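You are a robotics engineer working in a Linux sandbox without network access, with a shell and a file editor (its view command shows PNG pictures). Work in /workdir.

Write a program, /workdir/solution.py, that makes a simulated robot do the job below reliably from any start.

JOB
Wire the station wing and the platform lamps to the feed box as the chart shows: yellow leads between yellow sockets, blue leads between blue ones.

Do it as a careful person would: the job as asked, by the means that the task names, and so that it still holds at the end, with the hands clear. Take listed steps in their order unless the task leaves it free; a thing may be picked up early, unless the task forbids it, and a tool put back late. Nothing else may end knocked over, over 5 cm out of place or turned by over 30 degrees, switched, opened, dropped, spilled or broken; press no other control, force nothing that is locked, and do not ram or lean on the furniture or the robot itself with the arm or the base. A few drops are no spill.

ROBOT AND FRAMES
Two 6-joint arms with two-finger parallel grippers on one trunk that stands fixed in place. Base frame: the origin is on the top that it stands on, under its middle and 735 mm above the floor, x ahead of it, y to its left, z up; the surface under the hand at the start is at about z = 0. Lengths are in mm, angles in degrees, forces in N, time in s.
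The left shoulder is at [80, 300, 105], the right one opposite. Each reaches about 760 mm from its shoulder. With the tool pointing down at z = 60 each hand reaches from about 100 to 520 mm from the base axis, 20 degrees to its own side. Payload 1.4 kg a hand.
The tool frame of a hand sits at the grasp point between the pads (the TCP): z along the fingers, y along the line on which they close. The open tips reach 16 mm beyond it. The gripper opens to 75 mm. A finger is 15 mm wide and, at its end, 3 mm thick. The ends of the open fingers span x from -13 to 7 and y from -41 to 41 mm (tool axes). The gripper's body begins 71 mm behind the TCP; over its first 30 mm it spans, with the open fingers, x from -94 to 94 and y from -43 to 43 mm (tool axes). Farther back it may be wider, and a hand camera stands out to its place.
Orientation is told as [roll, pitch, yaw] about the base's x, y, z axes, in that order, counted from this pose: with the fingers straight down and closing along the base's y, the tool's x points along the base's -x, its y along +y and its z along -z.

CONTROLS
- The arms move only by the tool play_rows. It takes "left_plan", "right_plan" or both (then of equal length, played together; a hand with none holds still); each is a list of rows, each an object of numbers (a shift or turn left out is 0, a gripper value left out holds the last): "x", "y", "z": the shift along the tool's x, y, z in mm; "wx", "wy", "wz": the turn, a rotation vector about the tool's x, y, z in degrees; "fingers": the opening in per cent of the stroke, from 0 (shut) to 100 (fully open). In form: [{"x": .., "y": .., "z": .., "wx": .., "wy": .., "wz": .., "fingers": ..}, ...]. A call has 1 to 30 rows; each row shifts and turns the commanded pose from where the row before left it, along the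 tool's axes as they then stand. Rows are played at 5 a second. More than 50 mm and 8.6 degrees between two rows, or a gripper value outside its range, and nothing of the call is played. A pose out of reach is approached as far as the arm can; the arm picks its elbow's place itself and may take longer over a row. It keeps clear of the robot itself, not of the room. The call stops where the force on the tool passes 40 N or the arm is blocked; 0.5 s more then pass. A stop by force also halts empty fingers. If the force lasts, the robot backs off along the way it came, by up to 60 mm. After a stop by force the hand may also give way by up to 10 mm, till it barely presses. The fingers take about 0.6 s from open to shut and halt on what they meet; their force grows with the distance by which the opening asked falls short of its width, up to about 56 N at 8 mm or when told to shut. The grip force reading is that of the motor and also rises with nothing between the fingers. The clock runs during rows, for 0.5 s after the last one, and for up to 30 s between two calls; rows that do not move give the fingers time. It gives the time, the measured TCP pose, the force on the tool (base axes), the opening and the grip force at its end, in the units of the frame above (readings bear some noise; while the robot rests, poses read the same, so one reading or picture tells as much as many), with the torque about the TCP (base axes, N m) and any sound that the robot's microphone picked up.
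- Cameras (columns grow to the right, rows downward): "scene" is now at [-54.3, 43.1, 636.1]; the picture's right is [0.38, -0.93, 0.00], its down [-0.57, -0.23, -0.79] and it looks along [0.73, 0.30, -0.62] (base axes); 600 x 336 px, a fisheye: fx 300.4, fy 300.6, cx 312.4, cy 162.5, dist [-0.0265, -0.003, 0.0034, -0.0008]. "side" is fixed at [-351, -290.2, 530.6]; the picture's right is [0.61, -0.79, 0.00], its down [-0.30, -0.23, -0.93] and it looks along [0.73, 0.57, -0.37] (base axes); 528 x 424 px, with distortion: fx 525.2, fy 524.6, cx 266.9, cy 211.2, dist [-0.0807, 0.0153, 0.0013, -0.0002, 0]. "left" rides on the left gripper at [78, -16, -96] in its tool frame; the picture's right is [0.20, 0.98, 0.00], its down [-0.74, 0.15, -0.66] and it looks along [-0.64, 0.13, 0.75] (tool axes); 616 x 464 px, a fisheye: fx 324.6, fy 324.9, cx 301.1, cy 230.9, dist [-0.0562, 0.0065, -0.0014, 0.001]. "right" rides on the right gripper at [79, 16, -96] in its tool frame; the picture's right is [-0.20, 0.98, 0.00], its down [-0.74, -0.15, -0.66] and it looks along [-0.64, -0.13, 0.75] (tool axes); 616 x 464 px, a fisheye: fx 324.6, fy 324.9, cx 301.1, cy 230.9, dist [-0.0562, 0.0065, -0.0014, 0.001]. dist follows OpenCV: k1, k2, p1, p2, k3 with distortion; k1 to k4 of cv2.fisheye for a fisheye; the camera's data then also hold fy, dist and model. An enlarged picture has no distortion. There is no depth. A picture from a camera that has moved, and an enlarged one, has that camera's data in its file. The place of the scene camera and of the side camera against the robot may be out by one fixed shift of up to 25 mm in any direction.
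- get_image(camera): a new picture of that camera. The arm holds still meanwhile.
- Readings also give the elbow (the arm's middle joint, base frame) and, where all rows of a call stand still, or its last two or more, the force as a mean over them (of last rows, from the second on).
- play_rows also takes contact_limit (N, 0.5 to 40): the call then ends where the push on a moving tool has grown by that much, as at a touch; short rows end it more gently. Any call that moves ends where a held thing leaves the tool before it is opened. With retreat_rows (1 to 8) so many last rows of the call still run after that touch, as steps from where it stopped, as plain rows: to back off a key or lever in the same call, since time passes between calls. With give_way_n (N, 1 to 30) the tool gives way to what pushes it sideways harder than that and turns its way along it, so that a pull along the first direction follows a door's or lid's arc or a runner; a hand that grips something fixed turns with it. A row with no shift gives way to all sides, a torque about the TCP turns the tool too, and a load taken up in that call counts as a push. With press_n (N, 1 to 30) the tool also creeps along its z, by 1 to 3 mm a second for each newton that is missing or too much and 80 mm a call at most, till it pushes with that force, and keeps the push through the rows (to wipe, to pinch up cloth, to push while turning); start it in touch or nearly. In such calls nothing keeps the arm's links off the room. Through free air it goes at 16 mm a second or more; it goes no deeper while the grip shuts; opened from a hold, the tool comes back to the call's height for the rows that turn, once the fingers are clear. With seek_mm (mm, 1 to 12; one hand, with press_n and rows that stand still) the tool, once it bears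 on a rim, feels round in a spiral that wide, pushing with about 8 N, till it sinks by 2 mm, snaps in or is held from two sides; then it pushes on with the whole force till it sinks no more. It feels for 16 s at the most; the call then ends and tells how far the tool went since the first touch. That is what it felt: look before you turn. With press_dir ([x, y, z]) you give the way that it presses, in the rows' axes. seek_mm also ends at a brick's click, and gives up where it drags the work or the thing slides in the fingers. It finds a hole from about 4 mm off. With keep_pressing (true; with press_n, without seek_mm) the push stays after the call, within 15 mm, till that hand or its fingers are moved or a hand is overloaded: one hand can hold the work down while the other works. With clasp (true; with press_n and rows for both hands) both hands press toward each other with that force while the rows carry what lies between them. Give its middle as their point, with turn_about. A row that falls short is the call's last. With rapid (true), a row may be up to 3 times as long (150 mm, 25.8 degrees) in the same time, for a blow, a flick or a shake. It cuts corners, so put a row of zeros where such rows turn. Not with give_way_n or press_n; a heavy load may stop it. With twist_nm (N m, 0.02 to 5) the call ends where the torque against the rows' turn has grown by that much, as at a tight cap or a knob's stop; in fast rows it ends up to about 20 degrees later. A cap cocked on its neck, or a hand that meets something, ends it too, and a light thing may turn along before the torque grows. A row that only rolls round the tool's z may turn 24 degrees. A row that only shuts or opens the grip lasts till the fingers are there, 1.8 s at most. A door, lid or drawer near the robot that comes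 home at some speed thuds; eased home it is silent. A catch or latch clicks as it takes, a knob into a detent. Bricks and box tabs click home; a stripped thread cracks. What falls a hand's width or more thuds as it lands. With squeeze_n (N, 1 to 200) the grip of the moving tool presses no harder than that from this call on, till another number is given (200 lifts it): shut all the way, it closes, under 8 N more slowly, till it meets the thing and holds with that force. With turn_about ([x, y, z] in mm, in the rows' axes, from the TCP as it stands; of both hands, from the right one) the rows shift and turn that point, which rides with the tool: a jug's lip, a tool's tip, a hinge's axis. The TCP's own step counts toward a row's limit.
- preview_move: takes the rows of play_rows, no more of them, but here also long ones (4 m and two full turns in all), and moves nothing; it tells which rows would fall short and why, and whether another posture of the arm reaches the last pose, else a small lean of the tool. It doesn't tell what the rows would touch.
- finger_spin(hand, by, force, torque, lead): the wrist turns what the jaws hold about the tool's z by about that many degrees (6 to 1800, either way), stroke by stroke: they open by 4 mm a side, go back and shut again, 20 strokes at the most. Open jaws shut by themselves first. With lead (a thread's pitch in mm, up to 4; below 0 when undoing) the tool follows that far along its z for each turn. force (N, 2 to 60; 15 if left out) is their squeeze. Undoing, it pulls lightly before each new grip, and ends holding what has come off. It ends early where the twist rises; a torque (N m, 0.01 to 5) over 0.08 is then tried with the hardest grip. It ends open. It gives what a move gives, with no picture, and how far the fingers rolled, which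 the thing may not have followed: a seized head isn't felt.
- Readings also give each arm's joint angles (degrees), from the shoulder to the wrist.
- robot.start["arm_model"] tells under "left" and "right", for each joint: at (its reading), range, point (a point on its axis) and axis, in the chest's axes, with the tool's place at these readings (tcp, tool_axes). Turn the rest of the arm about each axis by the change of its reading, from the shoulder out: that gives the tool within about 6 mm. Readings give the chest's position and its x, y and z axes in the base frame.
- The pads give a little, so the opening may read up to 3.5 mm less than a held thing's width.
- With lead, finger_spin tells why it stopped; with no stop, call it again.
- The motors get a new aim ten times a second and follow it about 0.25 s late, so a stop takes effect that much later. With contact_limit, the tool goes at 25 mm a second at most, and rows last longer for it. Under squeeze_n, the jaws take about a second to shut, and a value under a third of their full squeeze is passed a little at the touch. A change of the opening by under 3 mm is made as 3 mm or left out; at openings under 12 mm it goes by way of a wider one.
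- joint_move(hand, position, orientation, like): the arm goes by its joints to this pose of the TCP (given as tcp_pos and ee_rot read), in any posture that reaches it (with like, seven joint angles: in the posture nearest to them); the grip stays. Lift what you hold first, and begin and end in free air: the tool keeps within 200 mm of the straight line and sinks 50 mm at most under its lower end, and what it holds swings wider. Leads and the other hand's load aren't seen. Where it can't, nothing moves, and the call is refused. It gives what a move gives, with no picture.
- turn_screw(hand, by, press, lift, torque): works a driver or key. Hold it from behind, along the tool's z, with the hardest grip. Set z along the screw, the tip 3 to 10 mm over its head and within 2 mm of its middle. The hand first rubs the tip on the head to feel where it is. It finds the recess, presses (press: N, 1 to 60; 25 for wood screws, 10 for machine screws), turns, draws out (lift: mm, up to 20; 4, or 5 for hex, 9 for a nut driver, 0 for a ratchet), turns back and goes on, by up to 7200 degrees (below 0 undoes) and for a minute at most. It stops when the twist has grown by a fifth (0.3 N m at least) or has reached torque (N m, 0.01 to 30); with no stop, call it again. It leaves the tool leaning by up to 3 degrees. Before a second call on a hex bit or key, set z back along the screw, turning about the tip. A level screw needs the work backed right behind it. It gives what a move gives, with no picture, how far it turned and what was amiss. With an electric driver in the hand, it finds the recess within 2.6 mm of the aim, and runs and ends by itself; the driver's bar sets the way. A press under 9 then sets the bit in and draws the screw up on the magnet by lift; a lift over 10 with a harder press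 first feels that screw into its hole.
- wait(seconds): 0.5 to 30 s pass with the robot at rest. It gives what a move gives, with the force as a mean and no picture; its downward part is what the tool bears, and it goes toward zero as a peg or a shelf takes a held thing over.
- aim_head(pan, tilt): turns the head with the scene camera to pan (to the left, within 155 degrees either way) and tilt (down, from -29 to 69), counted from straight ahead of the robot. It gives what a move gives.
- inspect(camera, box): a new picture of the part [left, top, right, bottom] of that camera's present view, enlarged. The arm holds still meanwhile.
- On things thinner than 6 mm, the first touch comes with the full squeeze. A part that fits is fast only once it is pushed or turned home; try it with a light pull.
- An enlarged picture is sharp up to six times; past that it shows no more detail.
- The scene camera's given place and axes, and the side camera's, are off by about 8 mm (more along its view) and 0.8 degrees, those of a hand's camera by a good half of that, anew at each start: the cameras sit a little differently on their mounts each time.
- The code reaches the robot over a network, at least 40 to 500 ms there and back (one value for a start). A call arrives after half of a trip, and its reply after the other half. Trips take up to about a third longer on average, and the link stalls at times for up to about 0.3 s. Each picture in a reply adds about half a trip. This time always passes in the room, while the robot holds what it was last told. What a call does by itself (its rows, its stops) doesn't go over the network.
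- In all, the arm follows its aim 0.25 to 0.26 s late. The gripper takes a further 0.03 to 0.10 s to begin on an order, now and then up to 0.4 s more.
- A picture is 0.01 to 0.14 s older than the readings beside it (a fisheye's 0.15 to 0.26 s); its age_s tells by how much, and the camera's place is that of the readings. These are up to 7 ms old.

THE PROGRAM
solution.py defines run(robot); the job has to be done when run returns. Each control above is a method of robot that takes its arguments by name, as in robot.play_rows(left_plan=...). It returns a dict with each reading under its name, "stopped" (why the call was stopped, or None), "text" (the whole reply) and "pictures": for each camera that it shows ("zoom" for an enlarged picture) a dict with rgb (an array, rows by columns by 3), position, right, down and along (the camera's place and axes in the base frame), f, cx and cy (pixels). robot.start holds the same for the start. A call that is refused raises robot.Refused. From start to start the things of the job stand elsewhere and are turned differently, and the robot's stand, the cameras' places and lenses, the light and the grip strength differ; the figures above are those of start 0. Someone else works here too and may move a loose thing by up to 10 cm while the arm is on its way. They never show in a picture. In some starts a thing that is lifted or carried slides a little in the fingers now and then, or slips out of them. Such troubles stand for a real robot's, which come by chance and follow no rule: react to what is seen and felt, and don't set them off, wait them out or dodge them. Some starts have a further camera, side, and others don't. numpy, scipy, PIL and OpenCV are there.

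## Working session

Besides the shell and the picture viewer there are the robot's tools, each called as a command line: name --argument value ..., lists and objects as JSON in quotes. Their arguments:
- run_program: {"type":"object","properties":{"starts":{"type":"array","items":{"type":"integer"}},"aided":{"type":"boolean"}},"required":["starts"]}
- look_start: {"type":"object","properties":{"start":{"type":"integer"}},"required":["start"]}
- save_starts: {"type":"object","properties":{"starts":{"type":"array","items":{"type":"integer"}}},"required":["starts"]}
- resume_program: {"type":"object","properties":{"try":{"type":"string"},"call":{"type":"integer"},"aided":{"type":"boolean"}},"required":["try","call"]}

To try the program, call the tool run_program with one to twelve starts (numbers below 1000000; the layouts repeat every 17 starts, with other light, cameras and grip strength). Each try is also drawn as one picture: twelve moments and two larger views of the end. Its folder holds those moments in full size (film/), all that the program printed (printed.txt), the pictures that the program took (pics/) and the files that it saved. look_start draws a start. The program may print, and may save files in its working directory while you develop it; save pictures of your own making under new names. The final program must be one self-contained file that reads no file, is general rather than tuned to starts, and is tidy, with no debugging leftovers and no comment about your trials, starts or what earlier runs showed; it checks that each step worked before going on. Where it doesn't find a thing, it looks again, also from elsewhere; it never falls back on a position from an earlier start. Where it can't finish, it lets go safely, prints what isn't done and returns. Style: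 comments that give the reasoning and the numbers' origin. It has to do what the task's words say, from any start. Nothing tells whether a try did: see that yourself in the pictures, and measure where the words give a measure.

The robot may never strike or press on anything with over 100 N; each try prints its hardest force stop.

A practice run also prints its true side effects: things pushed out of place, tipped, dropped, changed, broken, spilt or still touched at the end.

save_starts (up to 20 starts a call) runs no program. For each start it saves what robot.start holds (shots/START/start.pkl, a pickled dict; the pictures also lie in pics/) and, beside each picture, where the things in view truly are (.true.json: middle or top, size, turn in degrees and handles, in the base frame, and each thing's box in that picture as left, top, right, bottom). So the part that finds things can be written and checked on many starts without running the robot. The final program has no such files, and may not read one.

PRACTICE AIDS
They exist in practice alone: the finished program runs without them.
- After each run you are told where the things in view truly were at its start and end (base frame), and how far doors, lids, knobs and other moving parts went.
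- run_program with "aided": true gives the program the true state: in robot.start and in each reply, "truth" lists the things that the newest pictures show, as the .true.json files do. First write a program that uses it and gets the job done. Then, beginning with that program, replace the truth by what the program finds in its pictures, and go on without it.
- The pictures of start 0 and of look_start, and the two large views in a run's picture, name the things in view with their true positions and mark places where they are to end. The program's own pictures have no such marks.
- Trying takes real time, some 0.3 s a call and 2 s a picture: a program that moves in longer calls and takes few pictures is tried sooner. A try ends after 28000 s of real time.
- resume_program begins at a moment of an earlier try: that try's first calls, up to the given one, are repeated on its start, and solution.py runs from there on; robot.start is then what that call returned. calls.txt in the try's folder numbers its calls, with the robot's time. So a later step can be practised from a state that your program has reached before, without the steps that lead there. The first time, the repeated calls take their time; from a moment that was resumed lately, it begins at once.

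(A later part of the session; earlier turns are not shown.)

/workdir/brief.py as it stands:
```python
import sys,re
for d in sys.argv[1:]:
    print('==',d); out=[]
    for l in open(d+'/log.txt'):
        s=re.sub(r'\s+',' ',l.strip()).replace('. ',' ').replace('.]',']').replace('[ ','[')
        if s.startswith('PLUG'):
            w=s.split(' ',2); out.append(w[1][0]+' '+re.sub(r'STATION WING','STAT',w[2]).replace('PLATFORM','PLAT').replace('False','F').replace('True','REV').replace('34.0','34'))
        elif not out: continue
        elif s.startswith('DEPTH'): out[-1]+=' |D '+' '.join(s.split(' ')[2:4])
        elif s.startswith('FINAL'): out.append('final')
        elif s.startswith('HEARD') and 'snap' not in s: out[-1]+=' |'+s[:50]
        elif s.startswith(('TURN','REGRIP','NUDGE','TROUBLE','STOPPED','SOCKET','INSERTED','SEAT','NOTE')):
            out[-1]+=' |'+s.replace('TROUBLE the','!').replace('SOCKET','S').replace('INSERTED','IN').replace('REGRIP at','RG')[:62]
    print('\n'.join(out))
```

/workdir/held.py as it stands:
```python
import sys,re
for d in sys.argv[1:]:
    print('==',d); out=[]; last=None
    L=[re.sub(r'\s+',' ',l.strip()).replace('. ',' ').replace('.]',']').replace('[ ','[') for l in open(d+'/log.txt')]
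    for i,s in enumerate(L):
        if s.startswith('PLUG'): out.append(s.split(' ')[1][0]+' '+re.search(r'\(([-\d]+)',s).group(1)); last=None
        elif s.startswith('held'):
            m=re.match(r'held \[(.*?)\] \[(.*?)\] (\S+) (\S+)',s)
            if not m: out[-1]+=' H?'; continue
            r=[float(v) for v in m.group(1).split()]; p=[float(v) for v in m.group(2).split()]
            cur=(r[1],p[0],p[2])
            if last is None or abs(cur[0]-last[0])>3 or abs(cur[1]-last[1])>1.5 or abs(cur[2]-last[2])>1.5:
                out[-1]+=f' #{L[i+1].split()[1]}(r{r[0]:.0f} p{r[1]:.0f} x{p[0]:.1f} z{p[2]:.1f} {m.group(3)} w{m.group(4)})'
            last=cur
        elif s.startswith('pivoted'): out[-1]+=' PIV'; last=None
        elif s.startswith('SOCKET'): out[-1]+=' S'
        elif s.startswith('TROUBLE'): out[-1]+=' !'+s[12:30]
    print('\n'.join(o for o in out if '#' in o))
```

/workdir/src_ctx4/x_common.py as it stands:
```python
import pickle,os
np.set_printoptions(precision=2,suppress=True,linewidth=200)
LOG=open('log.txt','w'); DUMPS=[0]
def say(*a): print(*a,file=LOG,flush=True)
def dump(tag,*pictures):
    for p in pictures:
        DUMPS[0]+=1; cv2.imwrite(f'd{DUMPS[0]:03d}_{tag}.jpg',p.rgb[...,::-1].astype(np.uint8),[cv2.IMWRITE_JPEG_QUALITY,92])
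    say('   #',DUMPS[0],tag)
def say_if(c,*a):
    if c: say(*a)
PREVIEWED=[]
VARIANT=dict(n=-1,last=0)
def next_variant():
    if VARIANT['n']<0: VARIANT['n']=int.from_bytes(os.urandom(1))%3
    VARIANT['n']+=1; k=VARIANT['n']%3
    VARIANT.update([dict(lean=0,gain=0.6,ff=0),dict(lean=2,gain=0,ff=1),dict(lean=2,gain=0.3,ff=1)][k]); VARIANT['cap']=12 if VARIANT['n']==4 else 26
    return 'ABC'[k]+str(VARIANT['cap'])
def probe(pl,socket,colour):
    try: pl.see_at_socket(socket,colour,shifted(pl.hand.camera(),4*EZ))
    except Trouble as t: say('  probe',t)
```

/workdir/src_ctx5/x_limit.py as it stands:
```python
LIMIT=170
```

run_program --starts '[81,77,72,52,53,62,63,67]'

```text
start 81: the program ran to its end; ended at 810 s after 561 calls; force stops 0; side effects: none; picture: runs/022_start81/film.png
truly, at the start (base frame, mm): yellow lead middle [475.0, 542.0, 2.0]; yellow plug middle [400.0, 407.0, 6.0], turned 158.0 degrees; yellow plug middle [437.0, 392.0, 6.0], turned 158.0 degrees; yellow lead middle [265.0, 55.0, 2.0]; yellow plug middle [350.0, 159.0, 6.0], turned 165.0 degrees; yellow plug middle [389.0, 149.0, 6.0], turned 165.0 degrees; blue lead middle [537.0, 498.0, 2.0]; blue plug middle [498.0, 348.0, 6.0], turned 173.0 degrees; blue plug middle [538.0, 344.0, 6.0], turned 173.0 degrees; blue lead middle [352.0, 187.0, 2.0]; blue plug middle [444.0, 279.0, 6.0], turned 162.0 degrees; blue plug middle [482.0, 267.0, 6.0], turned 162.0 degrees; scatter jar middle [543.0, -168.0, 396.0], turned -147.0 degrees; wiring chart middle [648.0, 31.0, 133.0], turned -135.0 degrees; model goods van middle [556.0, -153.0, 527.0], turned 43.0 degrees; scatter jar middle [618.0, -93.0, 396.0], turned -138.0 degrees
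truly, at the end (base frame, mm): yellow lead middle [530.0, 296.0, 51.0]; yellow plug middle [445.0, 147.0, 52.0], turned 24.0 degrees; yellow plug middle [653.0, 354.0, 52.0], turned 47.0 degrees; yellow lead middle [419.0, 146.0, 60.0]; yellow plug middle [556.0, 258.0, 52.0], turned -135.0 degrees; yellow plug middle [349.0, 50.0, 52.0], turned -166.0 degrees; blue lead middle [645.0, 432.0, 29.0]; blue plug middle [499.0, 347.0, 6.0], turned 155.0 degrees; blue plug middle [628.0, 331.0, 52.0], turned 51.0 degrees; blue lead middle [400.0, 123.0, 63.0]; blue plug middle [532.0, 233.0, 52.0], turned -135.0 degrees; blue plug middle [325.0, 26.0, 52.0], turned -108.0 degrees; scatter jar middle [543.0, -168.0, 396.0], turned -147.0 degrees; model goods van middle [556.0, -153.0, 527.0], turned 43.0 degrees; scatter jar middle [618.0, -93.0, 396.0], turned -138.0 degrees
[('Sb', 13.9), ('Wb', None), ('Lb', 13.8), ('Pb', 13.2), ('Sy', 13.9), ('Wy', 13.8), ('Ly', 13.7), ('Py', 14.0)]

start 77: the program ran to its end; ended at 1018 s after 823 calls; force stops 0; side effects: none; picture: runs/022_start77/film.png
truly, at the start (base frame, mm): yellow lead middle [517.0, 423.0, 2.0]; yellow plug middle [367.0, 383.0, 6.0], turned 112.0 degrees; yellow plug middle [383.0, 347.0, 6.0], turned 112.0 degrees; yellow lead middle [251.0, 59.0, 2.0]; yellow plug middle [361.0, 168.0, 6.0], turned 127.0 degrees; yellow plug middle [385.0, 136.0, 6.0], turned 127.0 degrees; blue lead middle [640.0, 383.0, 16.0]; blue plug middle [509.0, 322.0, 6.0], turned 131.0 degrees; blue plug middle [536.0, 291.0, 6.0], turned 131.0 degrees; blue lead middle [194.0, 199.0, 2.0]; blue plug middle [294.0, 317.0, 6.0], turned 132.0 degrees; blue plug middle [321.0, 287.0, 6.0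], turned 132.0 degrees; scatter jar middle [543.0, -168.0, 396.0], turned -147.0 degrees; wiring chart middle [648.0, 31.0, 133.0], turned -135.0 degrees; model goods van middle [556.0, -153.0, 527.0], turned 43.0 degrees; scatter jar middle [618.0, -93.0, 396.0], turned -138.0 degrees
truly, at the end (base frame, mm): yellow lead middle [540.0, 304.0, 49.0]; yellow plug middle [446.0, 147.0, 52.0], turned 83.0 degrees; yellow plug middle [653.0, 354.0, 52.0], turned 50.0 degrees; yellow lead middle [419.0, 148.0, 64.0]; yellow plug middle [556.0, 258.0, 52.0], turned -133.0 degrees; yellow plug middle [349.0, 50.0, 52.0], turned -160.0 degrees; blue lead middle [556.0, 276.0, 65.0]; blue plug middle [421.0, 123.0, 52.0], turned 116.0 degrees; blue plug middle [629.0, 330.0, 52.0], turned 41.0 degrees; blue lead middle [394.0, 117.0, 63.0]; blue plug middle [532.0, 233.0, 52.0], turned -134.0 degrees; blue plug middle [325.0, 26.0, 52.0], turned -110.0 degrees; scatter jar middle [543.0, -168.0, 396.0], turned -147.0 degrees; model goods van middle [556.0, -153.0, 527.0], turned 43.0 degrees; scatter jar middle [618.0, -93.0, 396.0], turned -138.0 degrees
[('Sb', 13.9), ('Wb', 13.8), ('Lb', 13.8), ('Pb', 13.8), ('Sy', 13.8), ('Wy', 13.5), ('Ly', 13.5), ('Py', 14.1)]

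start 72: the program ran to its end; ended at 1260 s after 811 calls; force stops 1, the hardest at 40 N; side effects: none; picture: runs/022_start72/film.png
truly, at the start (base frame, mm): yellow lead middle [261.0, 655.0, 2.0]; yellow plug middle [225.0, 504.0, 6.0], turned 174.0 degrees; yellow plug middle [265.0, 500.0, 6.0], turned 174.0 degrees; yellow lead middle [347.0, 164.0, 2.0]; yellow plug middle [333.0, 308.0, 6.0], turned -163.0 degrees; yellow plug middle [372.0, 319.0, 6.0], turned -163.0 degrees; blue lead middle [350.0, 573.0, 2.0]; blue plug middle [339.0, 439.0, 6.0], turned 149.0 degrees; blue plug middle [352.0, 418.0, 6.0], turned 142.0 degrees; blue lead middle [205.0, 195.0, 2.0]; blue plug middle [198.0, 349.0, 6.0], turned 175.0 degrees; blue plug middle [237.0, 346.0, 6.0], turned 175.0 degrees
truly, at the end (base frame, mm): yellow lead middle [375.0, 499.0, 45.0]; yellow plug middle [411.0, 319.0, 52.0], turned 130.0 degrees; yellow plug middle [411.0, 612.0, 52.0], turned 91.0 degrees; yellow lead middle [388.0, 286.0, 55.0]; yellow plug middle [411.0, 475.0, 52.0], turned -89.0 degrees; yellow plug middle [411.0, 182.0, 52.0], turned -88.0 degrees; blue lead middle [372.0, 473.0, 43.0]; blue plug middle [411.0, 285.0, 52.0], turned 130.0 degrees; blue plug middle [411.0, 578.0, 52.0], turned 60.0 degrees; blue lead middle [338.0, 242.0, 25.0]; blue plug middle [262.0, 412.0, 6.0], turned -25.0 degrees; blue plug middle [411.0, 148.0, 52.0], turned -62.0 degrees; scatter jar middle [703.0, 271.0, 396.0], turned -93.0 degrees; model goods van middle [702.0, 323.0, 527.0], turned 90.0 degrees; scatter jar middle [703.0, 377.0, 396.0], turned -84.0 degrees
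[('Sb', 16.9), ('Wb', 13.9), ('Lb', None), ('Pb', 10.4), ('Sy', 16.6), ('Wy', 13.9), ('Ly', 13.9), ('Py', 14.0)]

start 52: the program ran to its end; ended at 1551 s after 911 calls; force stops 1, the hardest at 44 N; side effects: none; picture: runs/022_start52/film.png
truly, at the start (base frame, mm): yellow lead middle [569.0, 508.0, 2.0]; yellow plug middle [450.0, 409.0, 6.0], turned 137.0 degrees; yellow plug middle [480.0, 382.0, 6.0], turned 137.0 degrees; yellow lead middle [291.0, 66.0, 3.0]; yellow plug middle [369.0, 181.0, 6.0], turned 164.0 degrees; yellow plug middle [407.0, 171.0, 6.0], turned 164.0 degrees; blue lead middle [578.0, 371.0, 2.0]; blue plug middle [473.0, 276.0, 6.0], turned 114.0 degrees; blue plug middle [486.0, 241.0, 6.0], turned 122.0 degrees; blue lead middle [258.0, 116.0, 2.0]; blue plug middle [294.0, 266.0, 6.0], turned 159.0 degrees; blue plug middle [331.0, 252.0, 6.0], turned 159.0 degrees; scatter jar middle [543.0, -168.0, 396.0], turned -147.0 degrees; wiring chart middle [665.0, 34.0, 133.0], turned -135.0 degrees; model goods van middle [556.0, -153.0, 527.0], turned 43.0 degrees; scatter jar middle [618.0, -93.0, 396.0], turned -138.0 degrees
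truly, at the end (base frame, mm): yellow lead middle [543.0, 288.0, 64.0]; yellow plug middle [446.0, 147.0, 52.0], turned -112.0 degrees; yellow plug middle [653.0, 354.0, 52.0], turned 53.0 degrees; yellow lead middle [272.0, 61.0, 17.0]; yellow plug middle [397.0, 184.0, 6.0], turned 144.0 degrees; yellow plug middle [349.0, 50.0, 52.0], turned -163.0 degrees; blue lead middle [538.0, 259.0, 62.0]; blue plug middle [421.0, 123.0, 52.0], turned 55.0 degrees; blue plug middle [629.0, 330.0, 52.0], turned 61.0 degrees; blue lead middle [238.0, 68.0, 8.0]; blue plug middle [294.0, 266.0, 6.0], turned 159.0 degrees; blue plug middle [367.0, 13.0, 21.0], turned 163.0 degrees; scatter jar middle [543.0, -168.0, 396.0], turned -147.0 degrees; model goods van middle [556.0, -153.0, 527.0], turned 43.0 degrees; scatter jar middle [618.0, -93.0, 396.0], turned -138.0 degrees
[('Sb', 13.5), ('Wb', 13.8), ('Lb', None), ('Pb', 3.1), ('Sy', 13.9), ('Wy', 13.5), ('Ly', None), ('Py', 14.0)]

start 53: the program ran to its end; ended at 681 s after 525 calls; force stops 0; side effects: none; picture: runs/022_start53/film.png
truly, at the start (base frame, mm): yellow lead middle [517.0, 452.0, 2.0]; yellow plug middle [386.0, 371.0, 6.0], turned 129.0 degrees; yellow plug middle [411.0, 340.0, 6.0], turned 129.0 degrees; yellow lead middle [258.0, 97.0, 2.0]; yellow plug middle [358.0, 215.0, 6.0], turned 132.0 degrees; yellow plug middle [385.0, 185.0, 6.0], turned 132.0 degrees; blue lead middle [575.0, 396.0, 2.0]; blue plug middle [449.0, 311.0, 6.0], turned 123.0 degrees; blue plug middle [471.0, 277.0, 6.0], turned 123.0 degrees; blue lead middle [117.0, 154.0, 2.0]; blue plug middle [253.0, 227.0, 6.0], turned 111.0 degrees; blue plug middle [267.0, 190.0, 6.0], turned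 111.0 degrees; scatter jar middle [543.0, -168.0, 396.0], turned -147.0 degrees; wiring chart middle [641.0, 22.0, 133.0], turned -136.0 degrees; model goods van middle [556.0, -153.0, 527.0], turned 43.0 degrees; scatter jar middle [618.0, -93.0, 396.0], turned -138.0 degrees
truly, at the end (base frame, mm): yellow lead middle [546.0, 293.0, 49.0]; yellow plug middle [446.0, 147.0, 52.0], turned 81.0 degrees; yellow plug middle [653.0, 354.0, 52.0], turned 49.0 degrees; yellow lead middle [410.0, 133.0, 63.0]; yellow plug middle [556.0, 258.0, 52.0], turned -132.0 degrees; yellow plug middle [349.0, 50.0, 52.0], turned -156.0 degrees; blue lead middle [548.0, 279.0, 58.0]; blue plug middle [421.0, 123.0, 52.0], turned 86.0 degrees; blue plug middle [629.0, 330.0, 52.0], turned 47.0 degrees; blue lead middle [398.0, 118.0, 66.0]; blue plug middle [532.0, 234.0, 52.0], turned -129.0 degrees; blue plug middle [325.0, 26.0, 52.0], turned -111.0 degrees; scatter jar middle [543.0, -168.0, 396.0], turned -147.0 degrees; model goods van middle [556.0, -153.0, 527.0], turned 43.0 degrees; scatter jar middle [618.0, -93.0, 396.0], turned -138.0 degrees
[('Sb', 13.7), ('Wb', 13.7), ('Lb', 13.5), ('Pb', 13.8), ('Sy', 13.5), ('Wy', 13.6), ('Ly', 13.6), ('Py', 13.8)]

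start 62: the program ran to its end; ended at 790 s after 615 calls; force stops 0; side effects: none; picture: runs/022_start62/film.png
truly, at the start (base frame, mm): yellow lead middle [560.0, 513.0, 2.0]; yellow plug middle [458.0, 396.0, 6.0], turned 146.0 degrees; yellow plug middle [491.0, 374.0, 6.0], turned 146.0 degrees; yellow lead middle [219.0, 123.0, 2.0]; yellow plug middle [362.0, 183.0, 6.0], turned 105.0 degrees; yellow plug middle [372.0, 144.0, 6.0], turned 105.0 degrees; blue lead middle [532.0, 394.0, 2.0]; blue plug middle [402.0, 309.0, 6.0], turned 131.0 degrees; blue plug middle [428.0, 279.0, 6.0], turned 131.0 degrees; blue lead middle [217.0, 255.0, 2.0]; blue plug middle [324.0, 367.0, 6.0], turned 129.0 degrees; blue plug middle [349.0, 336.0, 6.0], turned 129.0 degrees; scatter jar middle [543.0, -168.0, 396.0], turned -147.0 degrees; wiring chart middle [649.0, 28.0, 133.0], turned -135.0 degrees; model goods van middle [556.0, -153.0, 527.0], turned 43.0 degrees; scatter jar middle [618.0, -93.0, 396.0], turned -138.0 degrees
truly, at the end (base frame, mm): yellow lead middle [552.0, 291.0, 53.0]; yellow plug middle [446.0, 147.0, 52.0], turned 24.0 degrees; yellow plug middle [653.0, 354.0, 52.0], turned 54.0 degrees; yellow lead middle [404.0, 139.0, 57.0]; yellow plug middle [556.0, 258.0, 52.0], turned -132.0 degrees; yellow plug middle [349.0, 50.0, 52.0], turned -156.0 degrees; blue lead middle [535.0, 280.0, 54.0]; blue plug middle [421.0, 123.0, 52.0], turned 86.0 degrees; blue plug middle [629.0, 330.0, 52.0], turned 46.0 degrees; blue lead middle [393.0, 123.0, 60.0]; blue plug middle [532.0, 234.0, 52.0], turned -131.0 degrees; blue plug middle [325.0, 26.0, 52.0], turned -105.0 degrees; scatter jar middle [543.0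, -168.0, 396.0], turned -147.0 degrees; model goods van middle [556.0, -153.0, 527.0], turned 43.0 degrees; scatter jar middle [618.0, -93.0, 396.0], turned -138.0 degrees
[('Sb', 13.8), ('Wb', 14.0), ('Lb', 13.7), ('Pb', 13.9), ('Sy', 13.8), ('Wy', 13.7), ('Ly', 13.5), ('Py', 14.1)]

start 63: the program ran to its end; ended at 769 s after 562 calls; force stops 0; side effects: none; picture: runs/022_start63/film.png
truly, at the start (base frame, mm): yellow lead middle [148.0, 565.0, 2.0]; yellow plug middle [185.0, 415.0, 6.0], turned -158.0 degrees; yellow plug middle [222.0, 430.0, 6.0], turned -158.0 degrees; yellow lead middle [280.0, 206.0, 3.0]; yellow plug middle [313.0, 348.0, 6.0], turned 167.0 degrees; yellow plug middle [348.0, 351.0, 6.0], turned 164.0 degrees; blue lead middle [326.0, 648.0, 2.0]; blue plug middle [294.0, 497.0, 6.0], turned 175.0 degrees; blue plug middle [333.0, 493.0, 6.0], turned 175.0 degrees; blue lead middle [282.0, 183.0, 3.0]; blue plug middle [209.0, 321.0, 6.0], turned -166.0 degrees; blue plug middle [249.0, 332.0, 6.0], turned -162.0 degrees
truly, at the end (base frame, mm): yellow lead middle [392.0, 498.0, 57.0]; yellow plug middle [411.0, 319.0, 52.0], turned 131.0 degrees; yellow plug middle [411.0, 612.0, 52.0], turned 88.0 degrees; yellow lead middle [391.0, 272.0, 53.0]; yellow plug middle [411.0, 475.0, 52.0], turned -90.0 degrees; yellow plug middle [411.0, 182.0, 52.0], turned -71.0 degrees; blue lead middle [386.0, 477.0, 56.0]; blue plug middle [411.0, 285.0, 52.0], turned 118.0 degrees; blue plug middle [411.0, 578.0, 52.0], turned 91.0 degrees; blue lead middle [390.0, 266.0, 56.0]; blue plug middle [411.0, 441.0, 52.0], turned -95.0 degrees; blue plug middle [411.0, 148.0, 52.0], turned -83.0 degrees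; scatter jar middle [703.0, 271.0, 396.0], turned -93.0 degrees; scatter jar middle [703.0, 377.0, 396.0], turned -84.0 degrees; model goods van middle [702.0, 323.0, 527.0], turned 90.0 degrees; scatter jar middle [703.0, 165.0, 396.0], turned -102.0 degrees
[('Sb', 13.8), ('Wb', 13.9), ('Lb', 13.9), ('Pb', 13.9), ('Sy', 13.8), ('Wy', 13.8), ('Ly', 13.2), ('Py', 14.0)]

start 67: the program ran to its end; ended at 754 s after 596 calls; force stops 0; side effects: none; picture: runs/022_start67/film.png
truly, at the start (base frame, mm): yellow lead middle [304.0, 286.0, 3.0]; yellow plug middle [206.0, 166.0, 6.0], turned 150.0 degrees; yellow plug middle [241.0, 146.0, 6.0], turned 149.0 degrees; yellow lead middle [292.0, -198.0, 2.0]; yellow plug middle [299.0, -44.0, 6.0], turned 170.0 degrees; yellow plug middle [339.0, -51.0, 6.0], turned 170.0 degrees; blue lead middle [277.0, 314.0, 3.0]; blue plug middle [315.0, 164.0, 6.0], turned -159.0 degrees; blue plug middle [353.0, 178.0, 6.0], turned -161.0 degrees; blue lead middle [158.0, -70.0, 2.0]; blue plug middle [201.0, 78.0, 6.0], turned 157.0 degrees; blue plug middle [237.0, 62.0, 6.0], turned 157.0 degrees; wiring chart middle [636.0, 80.0, 133.0], turned -90.0 degrees; scatter jar middle [703.0, 265.0, 396.0], turned -102.0 degrees; scatter jar middle [703.0, 371.0, 396.0], turned -93.0 degrees; scatter jar middle [703.0, 159.0, 396.0], turned -75.0 degrees
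truly, at the end (base frame, mm): yellow lead middle [380.0, 164.0, 56.0]; yellow plug middle [411.0, 19.0, 52.0], turned 86.0 degrees; yellow plug middle [411.0, 312.0, 54.0], turned -11.0 degrees; yellow lead middle [387.0, -23.0, 57.0]; yellow plug middle [411.0, 175.0, 52.0], turned -135.0 degrees; yellow plug middle [411.0, -118.0, 52.0], turned -92.0 degrees; blue lead middle [400.0, 174.0, 66.0]; blue plug middle [411.0, -15.0, 52.0], turned 93.0 degrees; blue plug middle [411.0, 278.0, 52.0], turned 123.0 degrees; blue lead middle [371.0, -29.0, 46.0]; blue plug middle [411.0, 141.0, 52.0], turned -135.0 degrees; blue plug middle [411.0, -152.0, 52.0], turned -86.0 degrees; scatter jar middle [703.0, 265.0, 396.0], turned -102.0 degrees; scatter jar middle [703.0, 371.0, 396.0], turned -93.0 degrees; model goods van middle [702.0, 299.0, 527.0], turned 88.0 degrees; scatter jar middle [703.0, 159.0, 396.0], turned -75.0 degrees
[('Sb', 13.7), ('Wb', 14.6), ('Lb', 13.8), ('Pb', 9.7), ('Sy', 11.1), ('Wy', 14.3), ('Ly', 14.2), ('Py', 13.6)]
```

```bash
cd /workdir && sed -i "s/\[:62\]/[:18 if s.startswith('NUDGE') else 46]/" brief.py && python3 brief.py runs/022_start{81,72,52,67} | cut -c1-200; python3 brief.py runs/022_start{77,53,62,63} | grep "==\|!\|SEAT\|NOTE" | cut -c1-170
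```

```text
== runs/022_start81
b PLAT [-57 46 5] 115 (-15, F, 0) 6.0 28.7 |RG [-150 40 6] 125 |S -231.8 25 |IN True 120.2 |D 14.2 0.72
y PLAT [-40 -102 5] 120 (25, REV, 2) 1.2 126.4 |NUDGE 15 [-28.03 -
y PLAT [-62 -102 5] 128 (-25, F, 2) 0.8 166.9 |NUDGE 15 [-58.93 -
y PLAT [-62 -102 5] 127 (-5, F, 0) 4.1 207.2 |RG [-190 -80 6] 127 |S -197.8 -30 |IN True 298.3 |D 12.9 0.7
y STAT [-180 108 6] -67 (15, F, 0) 18.3 304.4 |RG [-150 80 6] -57 |S 231.8 0 |IN True 390.5 |D 14.1 0.84
y WING [-219 93 6] -112 (15, F, 0) 20.0 396.6 |RG [-270 120 6] -172 |S -60.95 40 |IN True 484.9 |D 14.3 0.7
b STAT [-76 145 5] -53 (5, F, 0) 17.5 490.9 |RG [-130 80 6] -53 |S 197.8 0 |IN True 605.2 |D 13.9 0.61
b LAMPS [-93 28 5] 116 (5, F, 0) 10.5 611.4 |RG [-130 60 6] 116 |S 60.95 0 |IN True 700.9 |D 13.6 0.77
y LAMPS [-92 -117 5] 141 (15, F, 0) 3.9 706.7 |RG [-150 -100 6] 141 |S 94.95 0 |IN True 791.5 |D 13.7 0.66
final |D 13.9 0.64 |D 13.8 0.76 |D 13.2 0.64 |D 13.9 0.84 |D 13.8 0.73 |D 13.7 0.69 |D 14.0 0.68
== runs/022_start72
y PLAT [-39 -64 5] 108 (-25, F, -2) -0.8 32.5 |NUDGE 12 [-27.48 -
b STAT [-57 39 6] -128 (-25, F, -2) 3.0 68.2 |RG [-130 20 6] -108 |S 197.8 0 |IN True 171.0 |D 16.8 0.7
y PLAT [-55 -63 5] 108 (-15, F, 0) 3.3 177.2 |RG [-130 -60 6] 108 |S -197.8 5 |! plug has slid in the fingers
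y STAT [-146 122 6] -96 (15, F, 0) 18.3 259.3 |RG [-150 80 6] -96 |S 231.8 0 |IN True 353.6 |D 13.4 0.74
y PLAT [-130 -62 5] 129 (34, F, -2) 5.3 360.2 |S -197.8 10 |IN True 421.5 |D 14.0 0.69
b PLAT [-174 -37 6] 86 (34, F, 0) 18.2 427.2 |S -231.8 0 |IN True 508.5 |D 14.2 0.66
y WING [-185 124 6] -129 (15, F, 0) 20.0 514.4 |RG [-230 140 6] -159 |S -60.95 40 |IN True 597.0 |D 14.6 0.71
b WING [-72 61 6] -119 (-5, F, 0) 8.7 602.7 |RG [-110 20 6] -109 |S -94.95 40 |IN True 696.8 |D 14.3 0.73
b LAMPS [-210 -35 5] 121 (34, F, 0) 20.0 702.6 |S 60.95 0 |! plug has slid in the fingers
b LAMPS [-165 7 5] 56 (5, REV, 0) 20.0 775.0 |TURN to [-150 40 6] 46
y LAMPS [-80 -76 5] 108 (15, F, 0) 9.3 821.5 |RG [-110 -20 6] 108 |S 94.95 0 |IN True 905.9 |D 13.9 0.77
b LAMPS [-156 43 6] 55 (15, REV, 0) 20.0 911.6 |TURN to [-150 40 6] 45
b LAMPS [-151 43 5] 45 (15, REV, 0) 17.2 954.5 |TURN to [-170 60 6] 125
b LAMPS [-179 66 5] 80 (15, REV, 0) 20.0 1003.3 |TURN to [-150 100 6] 70
b LAMPS [-151 103 5] 69 (5, REV, 0) 20.0 1045.8 |TURN to [-190 80 6] 59
b LAMPS [-191 79 5] 73 (15, REV, 0) 20.0 1085.9 |TURN to [-150 100 6] 63
b LAMPS [-149 101 5] 64 (5, REV, 0) 20.0 1128.8 |TURN to [-90 -20 6] 54
b LAMPS [-92 -19 6] 32 (5, REV, 0) 6.2 1167.9 |! plug is not in the fingers
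b LAMPS [-92 -19 6] 30 (-15, REV, 0) 20.0 1205.0 |TURN to [-150 20 6] 110
final |D 16.9 0.64 |D 13.9 0.72 |D 10.4 0.61 |D 16.6 0.55 |D 13.9 0.74 |D 13.9 0.76 |D 14.0 0.65
== runs/022_start52
b STAT [-38 36 6] -103 (-25, F, 2) -0.5 30.3 |NUDGE 12 [-27 35.9
y PLAT [-42 -74 6] 119 (34, REV, 2) 3.7 72.9 |TURN to [-90 -20 6] 139
y PLAT [-90 -22 5] 135 (5, F, 0) 7.1 122.6 |RG [-130 20 6] 115 |S -197.8 -25 |! plug has slid in the fingers
b STAT [-56 36 6] -116 (-25, F, -2) 0.1 208.2 |NUDGE 12 [-56.81 5
b STAT [-53 35 6] -116 (-25, F, 0) 5.6 255.8 |RG [-170 -20 6] -86 |S 197.8 0 |IN False 364.9 |D 8.3 0.88 |SEAT 197.8 8.3 26 45 |SEATED True 406.1 |D 14.3 0.79
y STAT [-143 129 6] -84 (5, F, 0) 16.4 412.8 |RG [-190 40 6] -64 |! plug does not sit well in the fingers
b PLAT [-155 -70 5] 112 (34, F, 0) 17.1 490.2 |S -231.8 25 |STOPPED stopped in row 4 (left hand): the forc |IN False 588.2 |NOTE anchored [0.27 -1.79 1.34 -1.79 1.21 -1.0 |D 8.5 0.17 |SEAT -231.8 8.5 
y PLAT [-121 -10 5] 139 (15, F, 0) 9.4 619.3 |RG [-170 0 6] 139 |S -197.8 -25 |! plug has slid in the fingers
y STAT [-194 47 6] -73 (15, F, 0) 15.8 700.7 |RG [-230 20 6] -73 |S 231.8 5 |IN True 796.5 |D 13.7 0.79
y PLAT [-171 -2 5] 142 (34, F, -2) 7.2 803.3 |S -197.8 -25 |! plug has slid in the fingers
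y PLAT [-208 0 5] 143 (34, F, 0) 9.2 885.2 |S -197.8 -25 |IN False 980.4 |D 13.0 0.69 |SEAT -197.8 13.0 26 0 |SEATED False 1026.6 |D 13.9 0.71
y WING [-201 121 6] -125 (5, F, 0) 20.0 1032.8 |RG [-250 160 6] 175 |! plug is not in the fingers
y WING [-254 157 6] -161 (-15, F, 0) 20.0 1099.0 |RG [-290 180 6] 179 |! plug does not sit well in the fingers
b WING [-89 32 6] -105 (15, F, 0) 14.5 1173.3 |RG [-70 0 6] -65 |STOPPED stopped in row 1 (left hand): the held |! plug is not in the fingers |NOTE anchored [-0.11 -1.81 -1.56 1.33 0.98 -0.
y WING [-291 180 6] -173 (25, F, 0) 20.0 1240.8 |RG [-290 140 6] -173 |! plug does not sit well in the fingers
b WING [-66 1 6] -89 (-5, F, 0) 20.0 1309.4 |RG [-90 -20 6] -79 |S -94.95 40 |IN True 1452.8 |D 14.2 0.71
y WING [-291 141 5] -169 (34, F, 0) 20.0 1459.3 |S -60.95 25 |IN True 1530.5 |D 13.5 0.77
final |D 13.5 0.79 |D 13.8 0.72 |D 3.1 0.25 |D 13.9 0.77 |D 13.5 0.76 |D 14.0 0.71
== runs/022_start67
b STAT [-59 101 5] -70 (34, F, 0) 15.2 26.7 |S 197.8 35 |IN True 85.1 |D 14.2 0.71
y PLAT [-74 -133 6] 79 (-5, F, 0) 18.2 90.3 |RG [-130 -60 6] 59 |S -197.8 0 |IN True 160.1 |D 14.5 0.66
b PLAT [-175 -20 6] 66 (34, F, 0) 18.0 166.2 |S -231.8 0 |IN True 225.8 |D 14.6 0.66
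y STAT [-174 71 6] -124 (34, F, 0) 13.7 232.1 |S 231.8 -35 |IN True 295.4 |D 10.4 0.6
b LAMPS [-207 -8 5] 119 (15, F, 0) 20.0 300.5 |RG [-210 40 6] 119 |S 60.95 -45 |IN True 393.3 |D 13.2 0.76
y LAMPS [-113 -117 5] 92 (5, F, 0) 20.0 398.2 |RG [-110 -80 6] 52 |! plug is not in the fingers
y LAMPS [-102 -68 6] 78 (-15, F, 0) 20.0 448.7 |RG [-90 -40 6] 58 |! plug does not sit well in the fingers
y LAMPS [-89 -35 5] 75 (25, F, 0) 20.0 510.0 |RG [-90 0 6] 75 |S 94.95 -45 |IN True 585.6 |D 13.9 0.63
y WING [-203 91 5] -121 (34, F, 0) 20.0 590.6 |S -60.95 0 |IN True 650.0 |D 14.4 0.66
b WING [-54 81 6] -114 (-15, F, 0) 4.5 655.3 |RG [-130 40 6] -114 |S -94.95 0 |IN True 739.8 |D 14.6 0.7
final |D 13.7 0.75 |D 14.6 0.7 |D 13.8 0.74 |D 9.7 0.61 |D 11.1 0.81 |D 14.3 0.69 |D 14.2 0.67 |D 13.6 0.64
== runs/022_start77
b STAT [-53 107 6] -102 (-5, F, 0) 3.6 171.3 |RG [-90 40 6] -62 |! plug does not sit well in the fingers
b STAT [-95 42 6] -81 (15, F, 0) 8.5 229.8 |RG [-90 0 6] -71 |! plug does not sit well in the fingers
b STAT [-96 4 6] -88 (15, F, 0) 20.0 440.7 |RG [-90 -40 6] -88 |! plug does not sit well in the fingers
b STAT [-86 -31 5] -89 (34, F, 0) 9.2 499.4 |S 197.8 0 |! plug has slid in the fingers
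y WING [-222 52 6] -109 (15, F, 0) 20.0 647.9 |RG [-170 20 6] -69 |S -60.95 40 |! plug has slid in the fingers
== runs/022_start53
== runs/022_start62
== runs/022_start63
y WING [-221 40 6] -126 (34, F, 0) 6.4 348.8 |! plug is not in the fingers
b LAMPS [-200 -64 5] 119 (34, F, 0) 20.0 555.3 |RG [-130 -40 6] 89 |! plug does not sit well in the fingers
```

```bash
cd /workdir; python3 held.py runs/022_start{81,77,72,52,53,62,63,67} | grep "==\|!" | cut -c1-230; tail -22 runs/022_start81/log.txt | grep -v DEPTH | grep -v "#" | cut -c1-150; grep "^cal" runs/022_start{81,52}/log.txt | cut -c1-80
```

```text
== runs/022_start81
== runs/022_start77
b -5 #35(r1 p-38 x1.1 z2.9 0.79 w11.4) PIV #36(r28 p-11 x2.1 z-3.3 0.69 w10.3) !plug does not sit 
b 15 #43(r2 p-18 x0.9 z-0.9 0.79 w11.4) PIV #44(r24 p-11 x1.1 z-3.4 0.64 w10.3) !plug does not sit 
b 15 #84(r1 p-18 x0.4 z-0.2 0.79 w11.4) PIV #85(r32 p-12 x-1.4 z-2.4 0.72 w10.3) !plug does not sit 
b 34 #91(r31 p-4 x5.2 z-0.5 0.85 w9.9) S !plug has slid in t
y 15 #121(r0 p-17 x3.3 z1.4 0.89 w11.4) PIV #122(r-1 p-2 x5.3 z1.2 0.93 w11.4) S !plug has slid in t
== runs/022_start72
y -15 #27(r-3 p-48 x-0.1 z2.2 0.74 w11.2) PIV #28(r-2 p1 x-1.9 z-1.9 0.8 w11.9) S #30(r-4 p1 x-1.1 z-4.9 0.72 w11.9) !plug has slid in t
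b 34 #108(r-4 p6 x1.6 z-3.7 0.71 w10.6) S #113(r-4 p-8 x2.0 z-5.9 0.56 w10.3) !plug has slid in t
== runs/022_start52
y 5 #19(r3 p-30 x-1.2 z-1.0 0.77 w11.3) PIV #20(r4 p-5 x-1.1 z0.5 0.76 w11.6) S #22(r3 p-4 x-1.1 z-8.0 0.73 w11.6) !plug has slid in t
y 5 #56(r0 p-29 x-4.8 z-1.5 0.74 w11.3) PIV #57(r31 p1 x-6.2 z0.6 0.64 w11.5) !plug does not sit 
b 34 #64(r0 p0 x3.1 z-0.2 0.91 w11.3) S !plug is not in the
y 15 #83(r-2 p-18 x0.3 z1.4 0.82 w11.3) PIV #84(r0 p-5 x-0.4 z1.4 0.76 w11.8) S #86(r-3 p-6 x-0.2 z-3.2 0.75 w11.8) !plug has slid in t
y 34 #108(r6 p2 x0.6 z-1.9 0.82 w11.2) S #113(r10 p-3 x1.4 z-11.0 0.71 w10.9) !plug has slid in t
y 5 #138(r-2 p-31 x1.8 z1.7 0.77 w11.2) PIV !plug is not in the
y -15 #145(r-2 p-48 x3.3 z1.2 0.78 w11.2) PIV #146(r23 p2 x3.9 z-6.0 0.76 w9.2) !plug does not sit 
b 15 #153(r1 p-19 x1.3 z0.3 0.74 w11.3) PIV !plug is not in the
y 25 #161(r-0 p-9 x0.7 z1.1 0.83 w11.3) PIV #162(r0 p-6 x1.7 z0.4 0.82 w11.3) !plug does not sit 
== runs/022_start53
== runs/022_start62
== runs/022_start63
b 34 #98(r-2 p5 x7.9 z-3.7 0.89 w11.2) PIV #99(r0 p0 x10.5 z-0.2 0.93 w11.2) !plug does not sit 
== runs/022_start67
y 5 #80(r-1 p-28 x2.0 z3.2 0.89 w11.8) PIV !plug is not in the
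y -15 #87(r-1 p-48 x2.3 z1.5 0.82 w11.8) PIV #88(r14 p3 x3.4 z-5.1 0.75 w9.2) !plug does not sit 
  HEARD ['heard: snap'] 784.5
  press 16 [ 0.   5.5  4.8 10.2  6.3 -0.6] [-1.   0.4 18.5] [-0.09, 0.04, 0.04] [  0.3   1.1  -0.1  -1.5   0.4 -14.4]
  press 16 [ 0.1  6.1  4.9 10.1  6.2 -0.8] [-0.7 -1.3 18.3] [-0.09, 0.02, 0.05] [  0.3   1.   -0.   -1.    1.  -14.5]
  INSERTED True 791.5
FINAL
runs/022_start81/log.txt:cal [ -0.17  -0.13  -0.04   5.78  -0.3   -0.41   0.    
runs/022_start52/log.txt:cal [ -0.24  -0.68   0.21   2.1    1.13   1.97   0.    
```

```bash
cd /workdir && wc -l src/*.py && cat build.py && cat src/x_common.py src/x_limit.py && cat src/p1_geometry.py
```

```text
    95 src/devlib.py
   135 src/p1_geometry.py
   198 src/p2_board.py
   230 src/p3_arm.py
   123 src/p4_plug.py
   197 src/p5_hand.py
    72 src/p6_survey.py
   440 src/p7_work.py
   214 src/p8_job.py
    82 src/track.py
    57 src/x1.py
    21 src/x10.py
    16 src/x2.py
    12 src/x3.py
    26 src/x4.py
    44 src/x5.py
    30 src/x6.py
     7 src/x7.py
    32 src/x8.py
    14 src/x9.py
    11 src/x_common.py
    22 src/x_help.py
     1 src/x_limit.py
  2079 total
import sys,glob
parts=sorted(glob.glob('/workdir/src/p[0-9]_*.py'))
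src=''.join(open(p).read() for p in parts)
open('/workdir/core.py','w').write(src)
for extra in sys.argv[1:]: src+='\n\n'+open(extra).read()
open('/workdir/solution.py','w').write(src)
import pickle,os
np.set_printoptions(precision=2,suppress=True,linewidth=200)
LOG=open('log.txt','w'); DUMPS=[0]; META=open('meta.pkl','wb')
def say(*a): print(*a,file=LOG,flush=True)
def dump(tag,p,**extra):
    DUMPS[0]+=1; name=f'd{DUMPS[0]:03d}_{tag}.jpg'
    cv2.imwrite(name,p.rgb[...,::-1].astype(np.uint8),[cv2.IMWRITE_JPEG_QUALITY,95,cv2.IMWRITE_JPEG_SAMPLING_FACTOR,cv2.IMWRITE_JPEG_SAMPLING_FACTOR_444])
    pickle.dump(dict(name=name,tag=tag,focal=p.focal,centre=p.centre,read=p.read,fisheye=p.fisheye,**extra),META); META.flush()
    say('   #',DUMPS[0],tag)
def say_if(c,*a):
    if c: say(*a)
LIMIT=1500
from functools import lru_cache
from itertools import permutations, product

import cv2
import numpy as np
from scipy.ndimage import gaussian_filter1d
from scipy.spatial import ConvexHull


class Trouble(Exception):
    """A step did not work; the hand lets go, and the job goes on from a new look."""


# ---------------------------------------------------------------- geometry
# Lengths are in mm and angles in degrees; a pose is a 4 x 4 matrix.

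EX, EY, EZ = np.eye(3)
DOWN = np.diag([-1.0, 1.0, -1.0])  # the tool's axes at roll = pitch = yaw = 0


def unit(v):
    v = np.asarray(v, float)
    return v / np.maximum(np.linalg.norm(v, axis=-1, keepdims=True), 1e-12)


def turn(vector):
    """The rotation matrix of a rotation vector."""
    return cv2.Rodrigues(np.radians(np.asarray(vector, float)))[0]


def turn_of(matrix):
    """The rotation vector of a rotation matrix (of less than half a turn)."""
    m = matrix[:3, :3]
    sine = np.array([m[2, 1] - m[1, 2], m[0, 2] - m[2, 0], m[1, 0] - m[0, 1]]) / 2
    return unit(sine) * np.degrees(np.arctan2(np.linalg.norm(sine), (np.trace(m) - 1) / 2))


def pose(axes=np.eye(3), place=(0, 0, 0)):
    out = np.eye(4)
    out[:3, :3], out[:3, 3] = axes, place
    return out


def inverse(p):
    return pose(p[:3, :3].T, -p[:3, :3].T @ p[:3, 3])


def apply(p, points):
    return np.asarray(points, float) @ p[:3, :3].T + p[:3, 3]


def shifted(p, by):
    return pose(p[:3, :3], p[:3, 3] + by)


def nudged(p, by):
    """The pose turned about its own origin by by[:3] and shifted by by[3:]."""
    return pose(turn(by[:3]) @ p[:3, :3], p[:3, 3] + by[3:])


def difference(a, b):
    """What nudges pose b onto pose a."""
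    return np.r_[turn_of(a[:3, :3] @ b[:3, :3].T), a[:3, 3] - b[:3, 3]]


def heading_of(v):
    return np.degrees(np.arctan2(v[1], v[0]))


def towards(heading):
    return np.array([np.cos(np.radians(heading)), np.sin(np.radians(heading)), 0.0])


def wrapped(angle):
    return (angle + 180) % 360 - 180


def jacobian(function, x, step=1e-3):
    value = function(x)
    return value, np.stack([(function(x + d * step) - value) / step for d in np.eye(len(x))], -1)


class Picture:
    """A picture with its lens. `read` is the camera's pose as the robot reports it."""

    def __init__(self, data):
        self.rgb = data["rgb"].astype(np.float32)
        self.size = np.array(self.rgb.shape[1::-1])
        u, _, v = np.linalg.svd(np.array([data["right"], data["down"], data["along"]], float).T)
        self.read = pose(u @ v, data["position"])
        self.focal = np.array([data["f"], data.get("fy", data["f"])])
        self.centre = np.array([data["cx"], data["cy"]])
        self.fisheye = data["dist"] if data.get("model") == "fisheye" else None

    def _stretch(self, angle):
        k, a2 = self.fisheye, angle * angle
        return 1 + a2 * (k[0] + a2 * (k[1] + a2 * (k[2] + a2 * k[3])))

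    def pixels(self, camera, points):
        """Where the points appear if the camera has this pose."""
        p = (np.asarray(points, float) - camera[:3, 3]) @ camera[:3, :3]
        if self.fisheye is None:
            scale = 1 / np.maximum(p[..., 2], 1e-3)
        else:
            radius = np.hypot(p[..., 0], p[..., 1]) + 1e-9
            angle = np.arctan2(radius, p[..., 2])
            scale = angle * self._stretch(angle) / radius
        return p[..., :2] * scale[..., None] * self.focal + self.centre

    def rays(self, camera, pixels):
        p = (np.asarray(pixels, float) - self.centre) / self.focal
        if self.fisheye is None:
            local = unit(np.concatenate([p, np.ones_like(p[..., :1])], -1))
        else:
            angle = bent = np.linalg.norm(p, axis=-1, keepdims=True)
            for _ in range(8):
                angle = bent / self._stretch(angle)
            local = np.concatenate([unit(p) * np.sin(angle), np.cos(angle)], -1)
        return local @ camera[:3, :3].T

    def shows(self, pixels, border=3):
        return ((pixels > border) & (pixels < self.size - 1 - border)).all(-1)

    def sample(self, pixels, image=None):
        """The colours at a two-dimensional array of pixel places."""
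        grid = np.clip(pixels, -10, 10000).astype(np.float32)
        return cv2.remap(self.rgb if image is None else image, grid[..., 0], grid[..., 1],
                         cv2.INTER_LINEAR, borderMode=cv2.BORDER_REPLICATE)

    def box(self, camera, points, least=50):
        """The part of this picture around the points, as `inspect` wants it."""
        p = self.pixels(camera, points).reshape(-1, 2)
        half = np.minimum(np.maximum((p.max(0) - p.min(0)) / 2, least), self.size / 2)
        middle = np.clip((p.max(0) + p.min(0)) / 2, half, self.size - half)
        return [int(v) for v in np.r_[middle - half, middle + half]]
```

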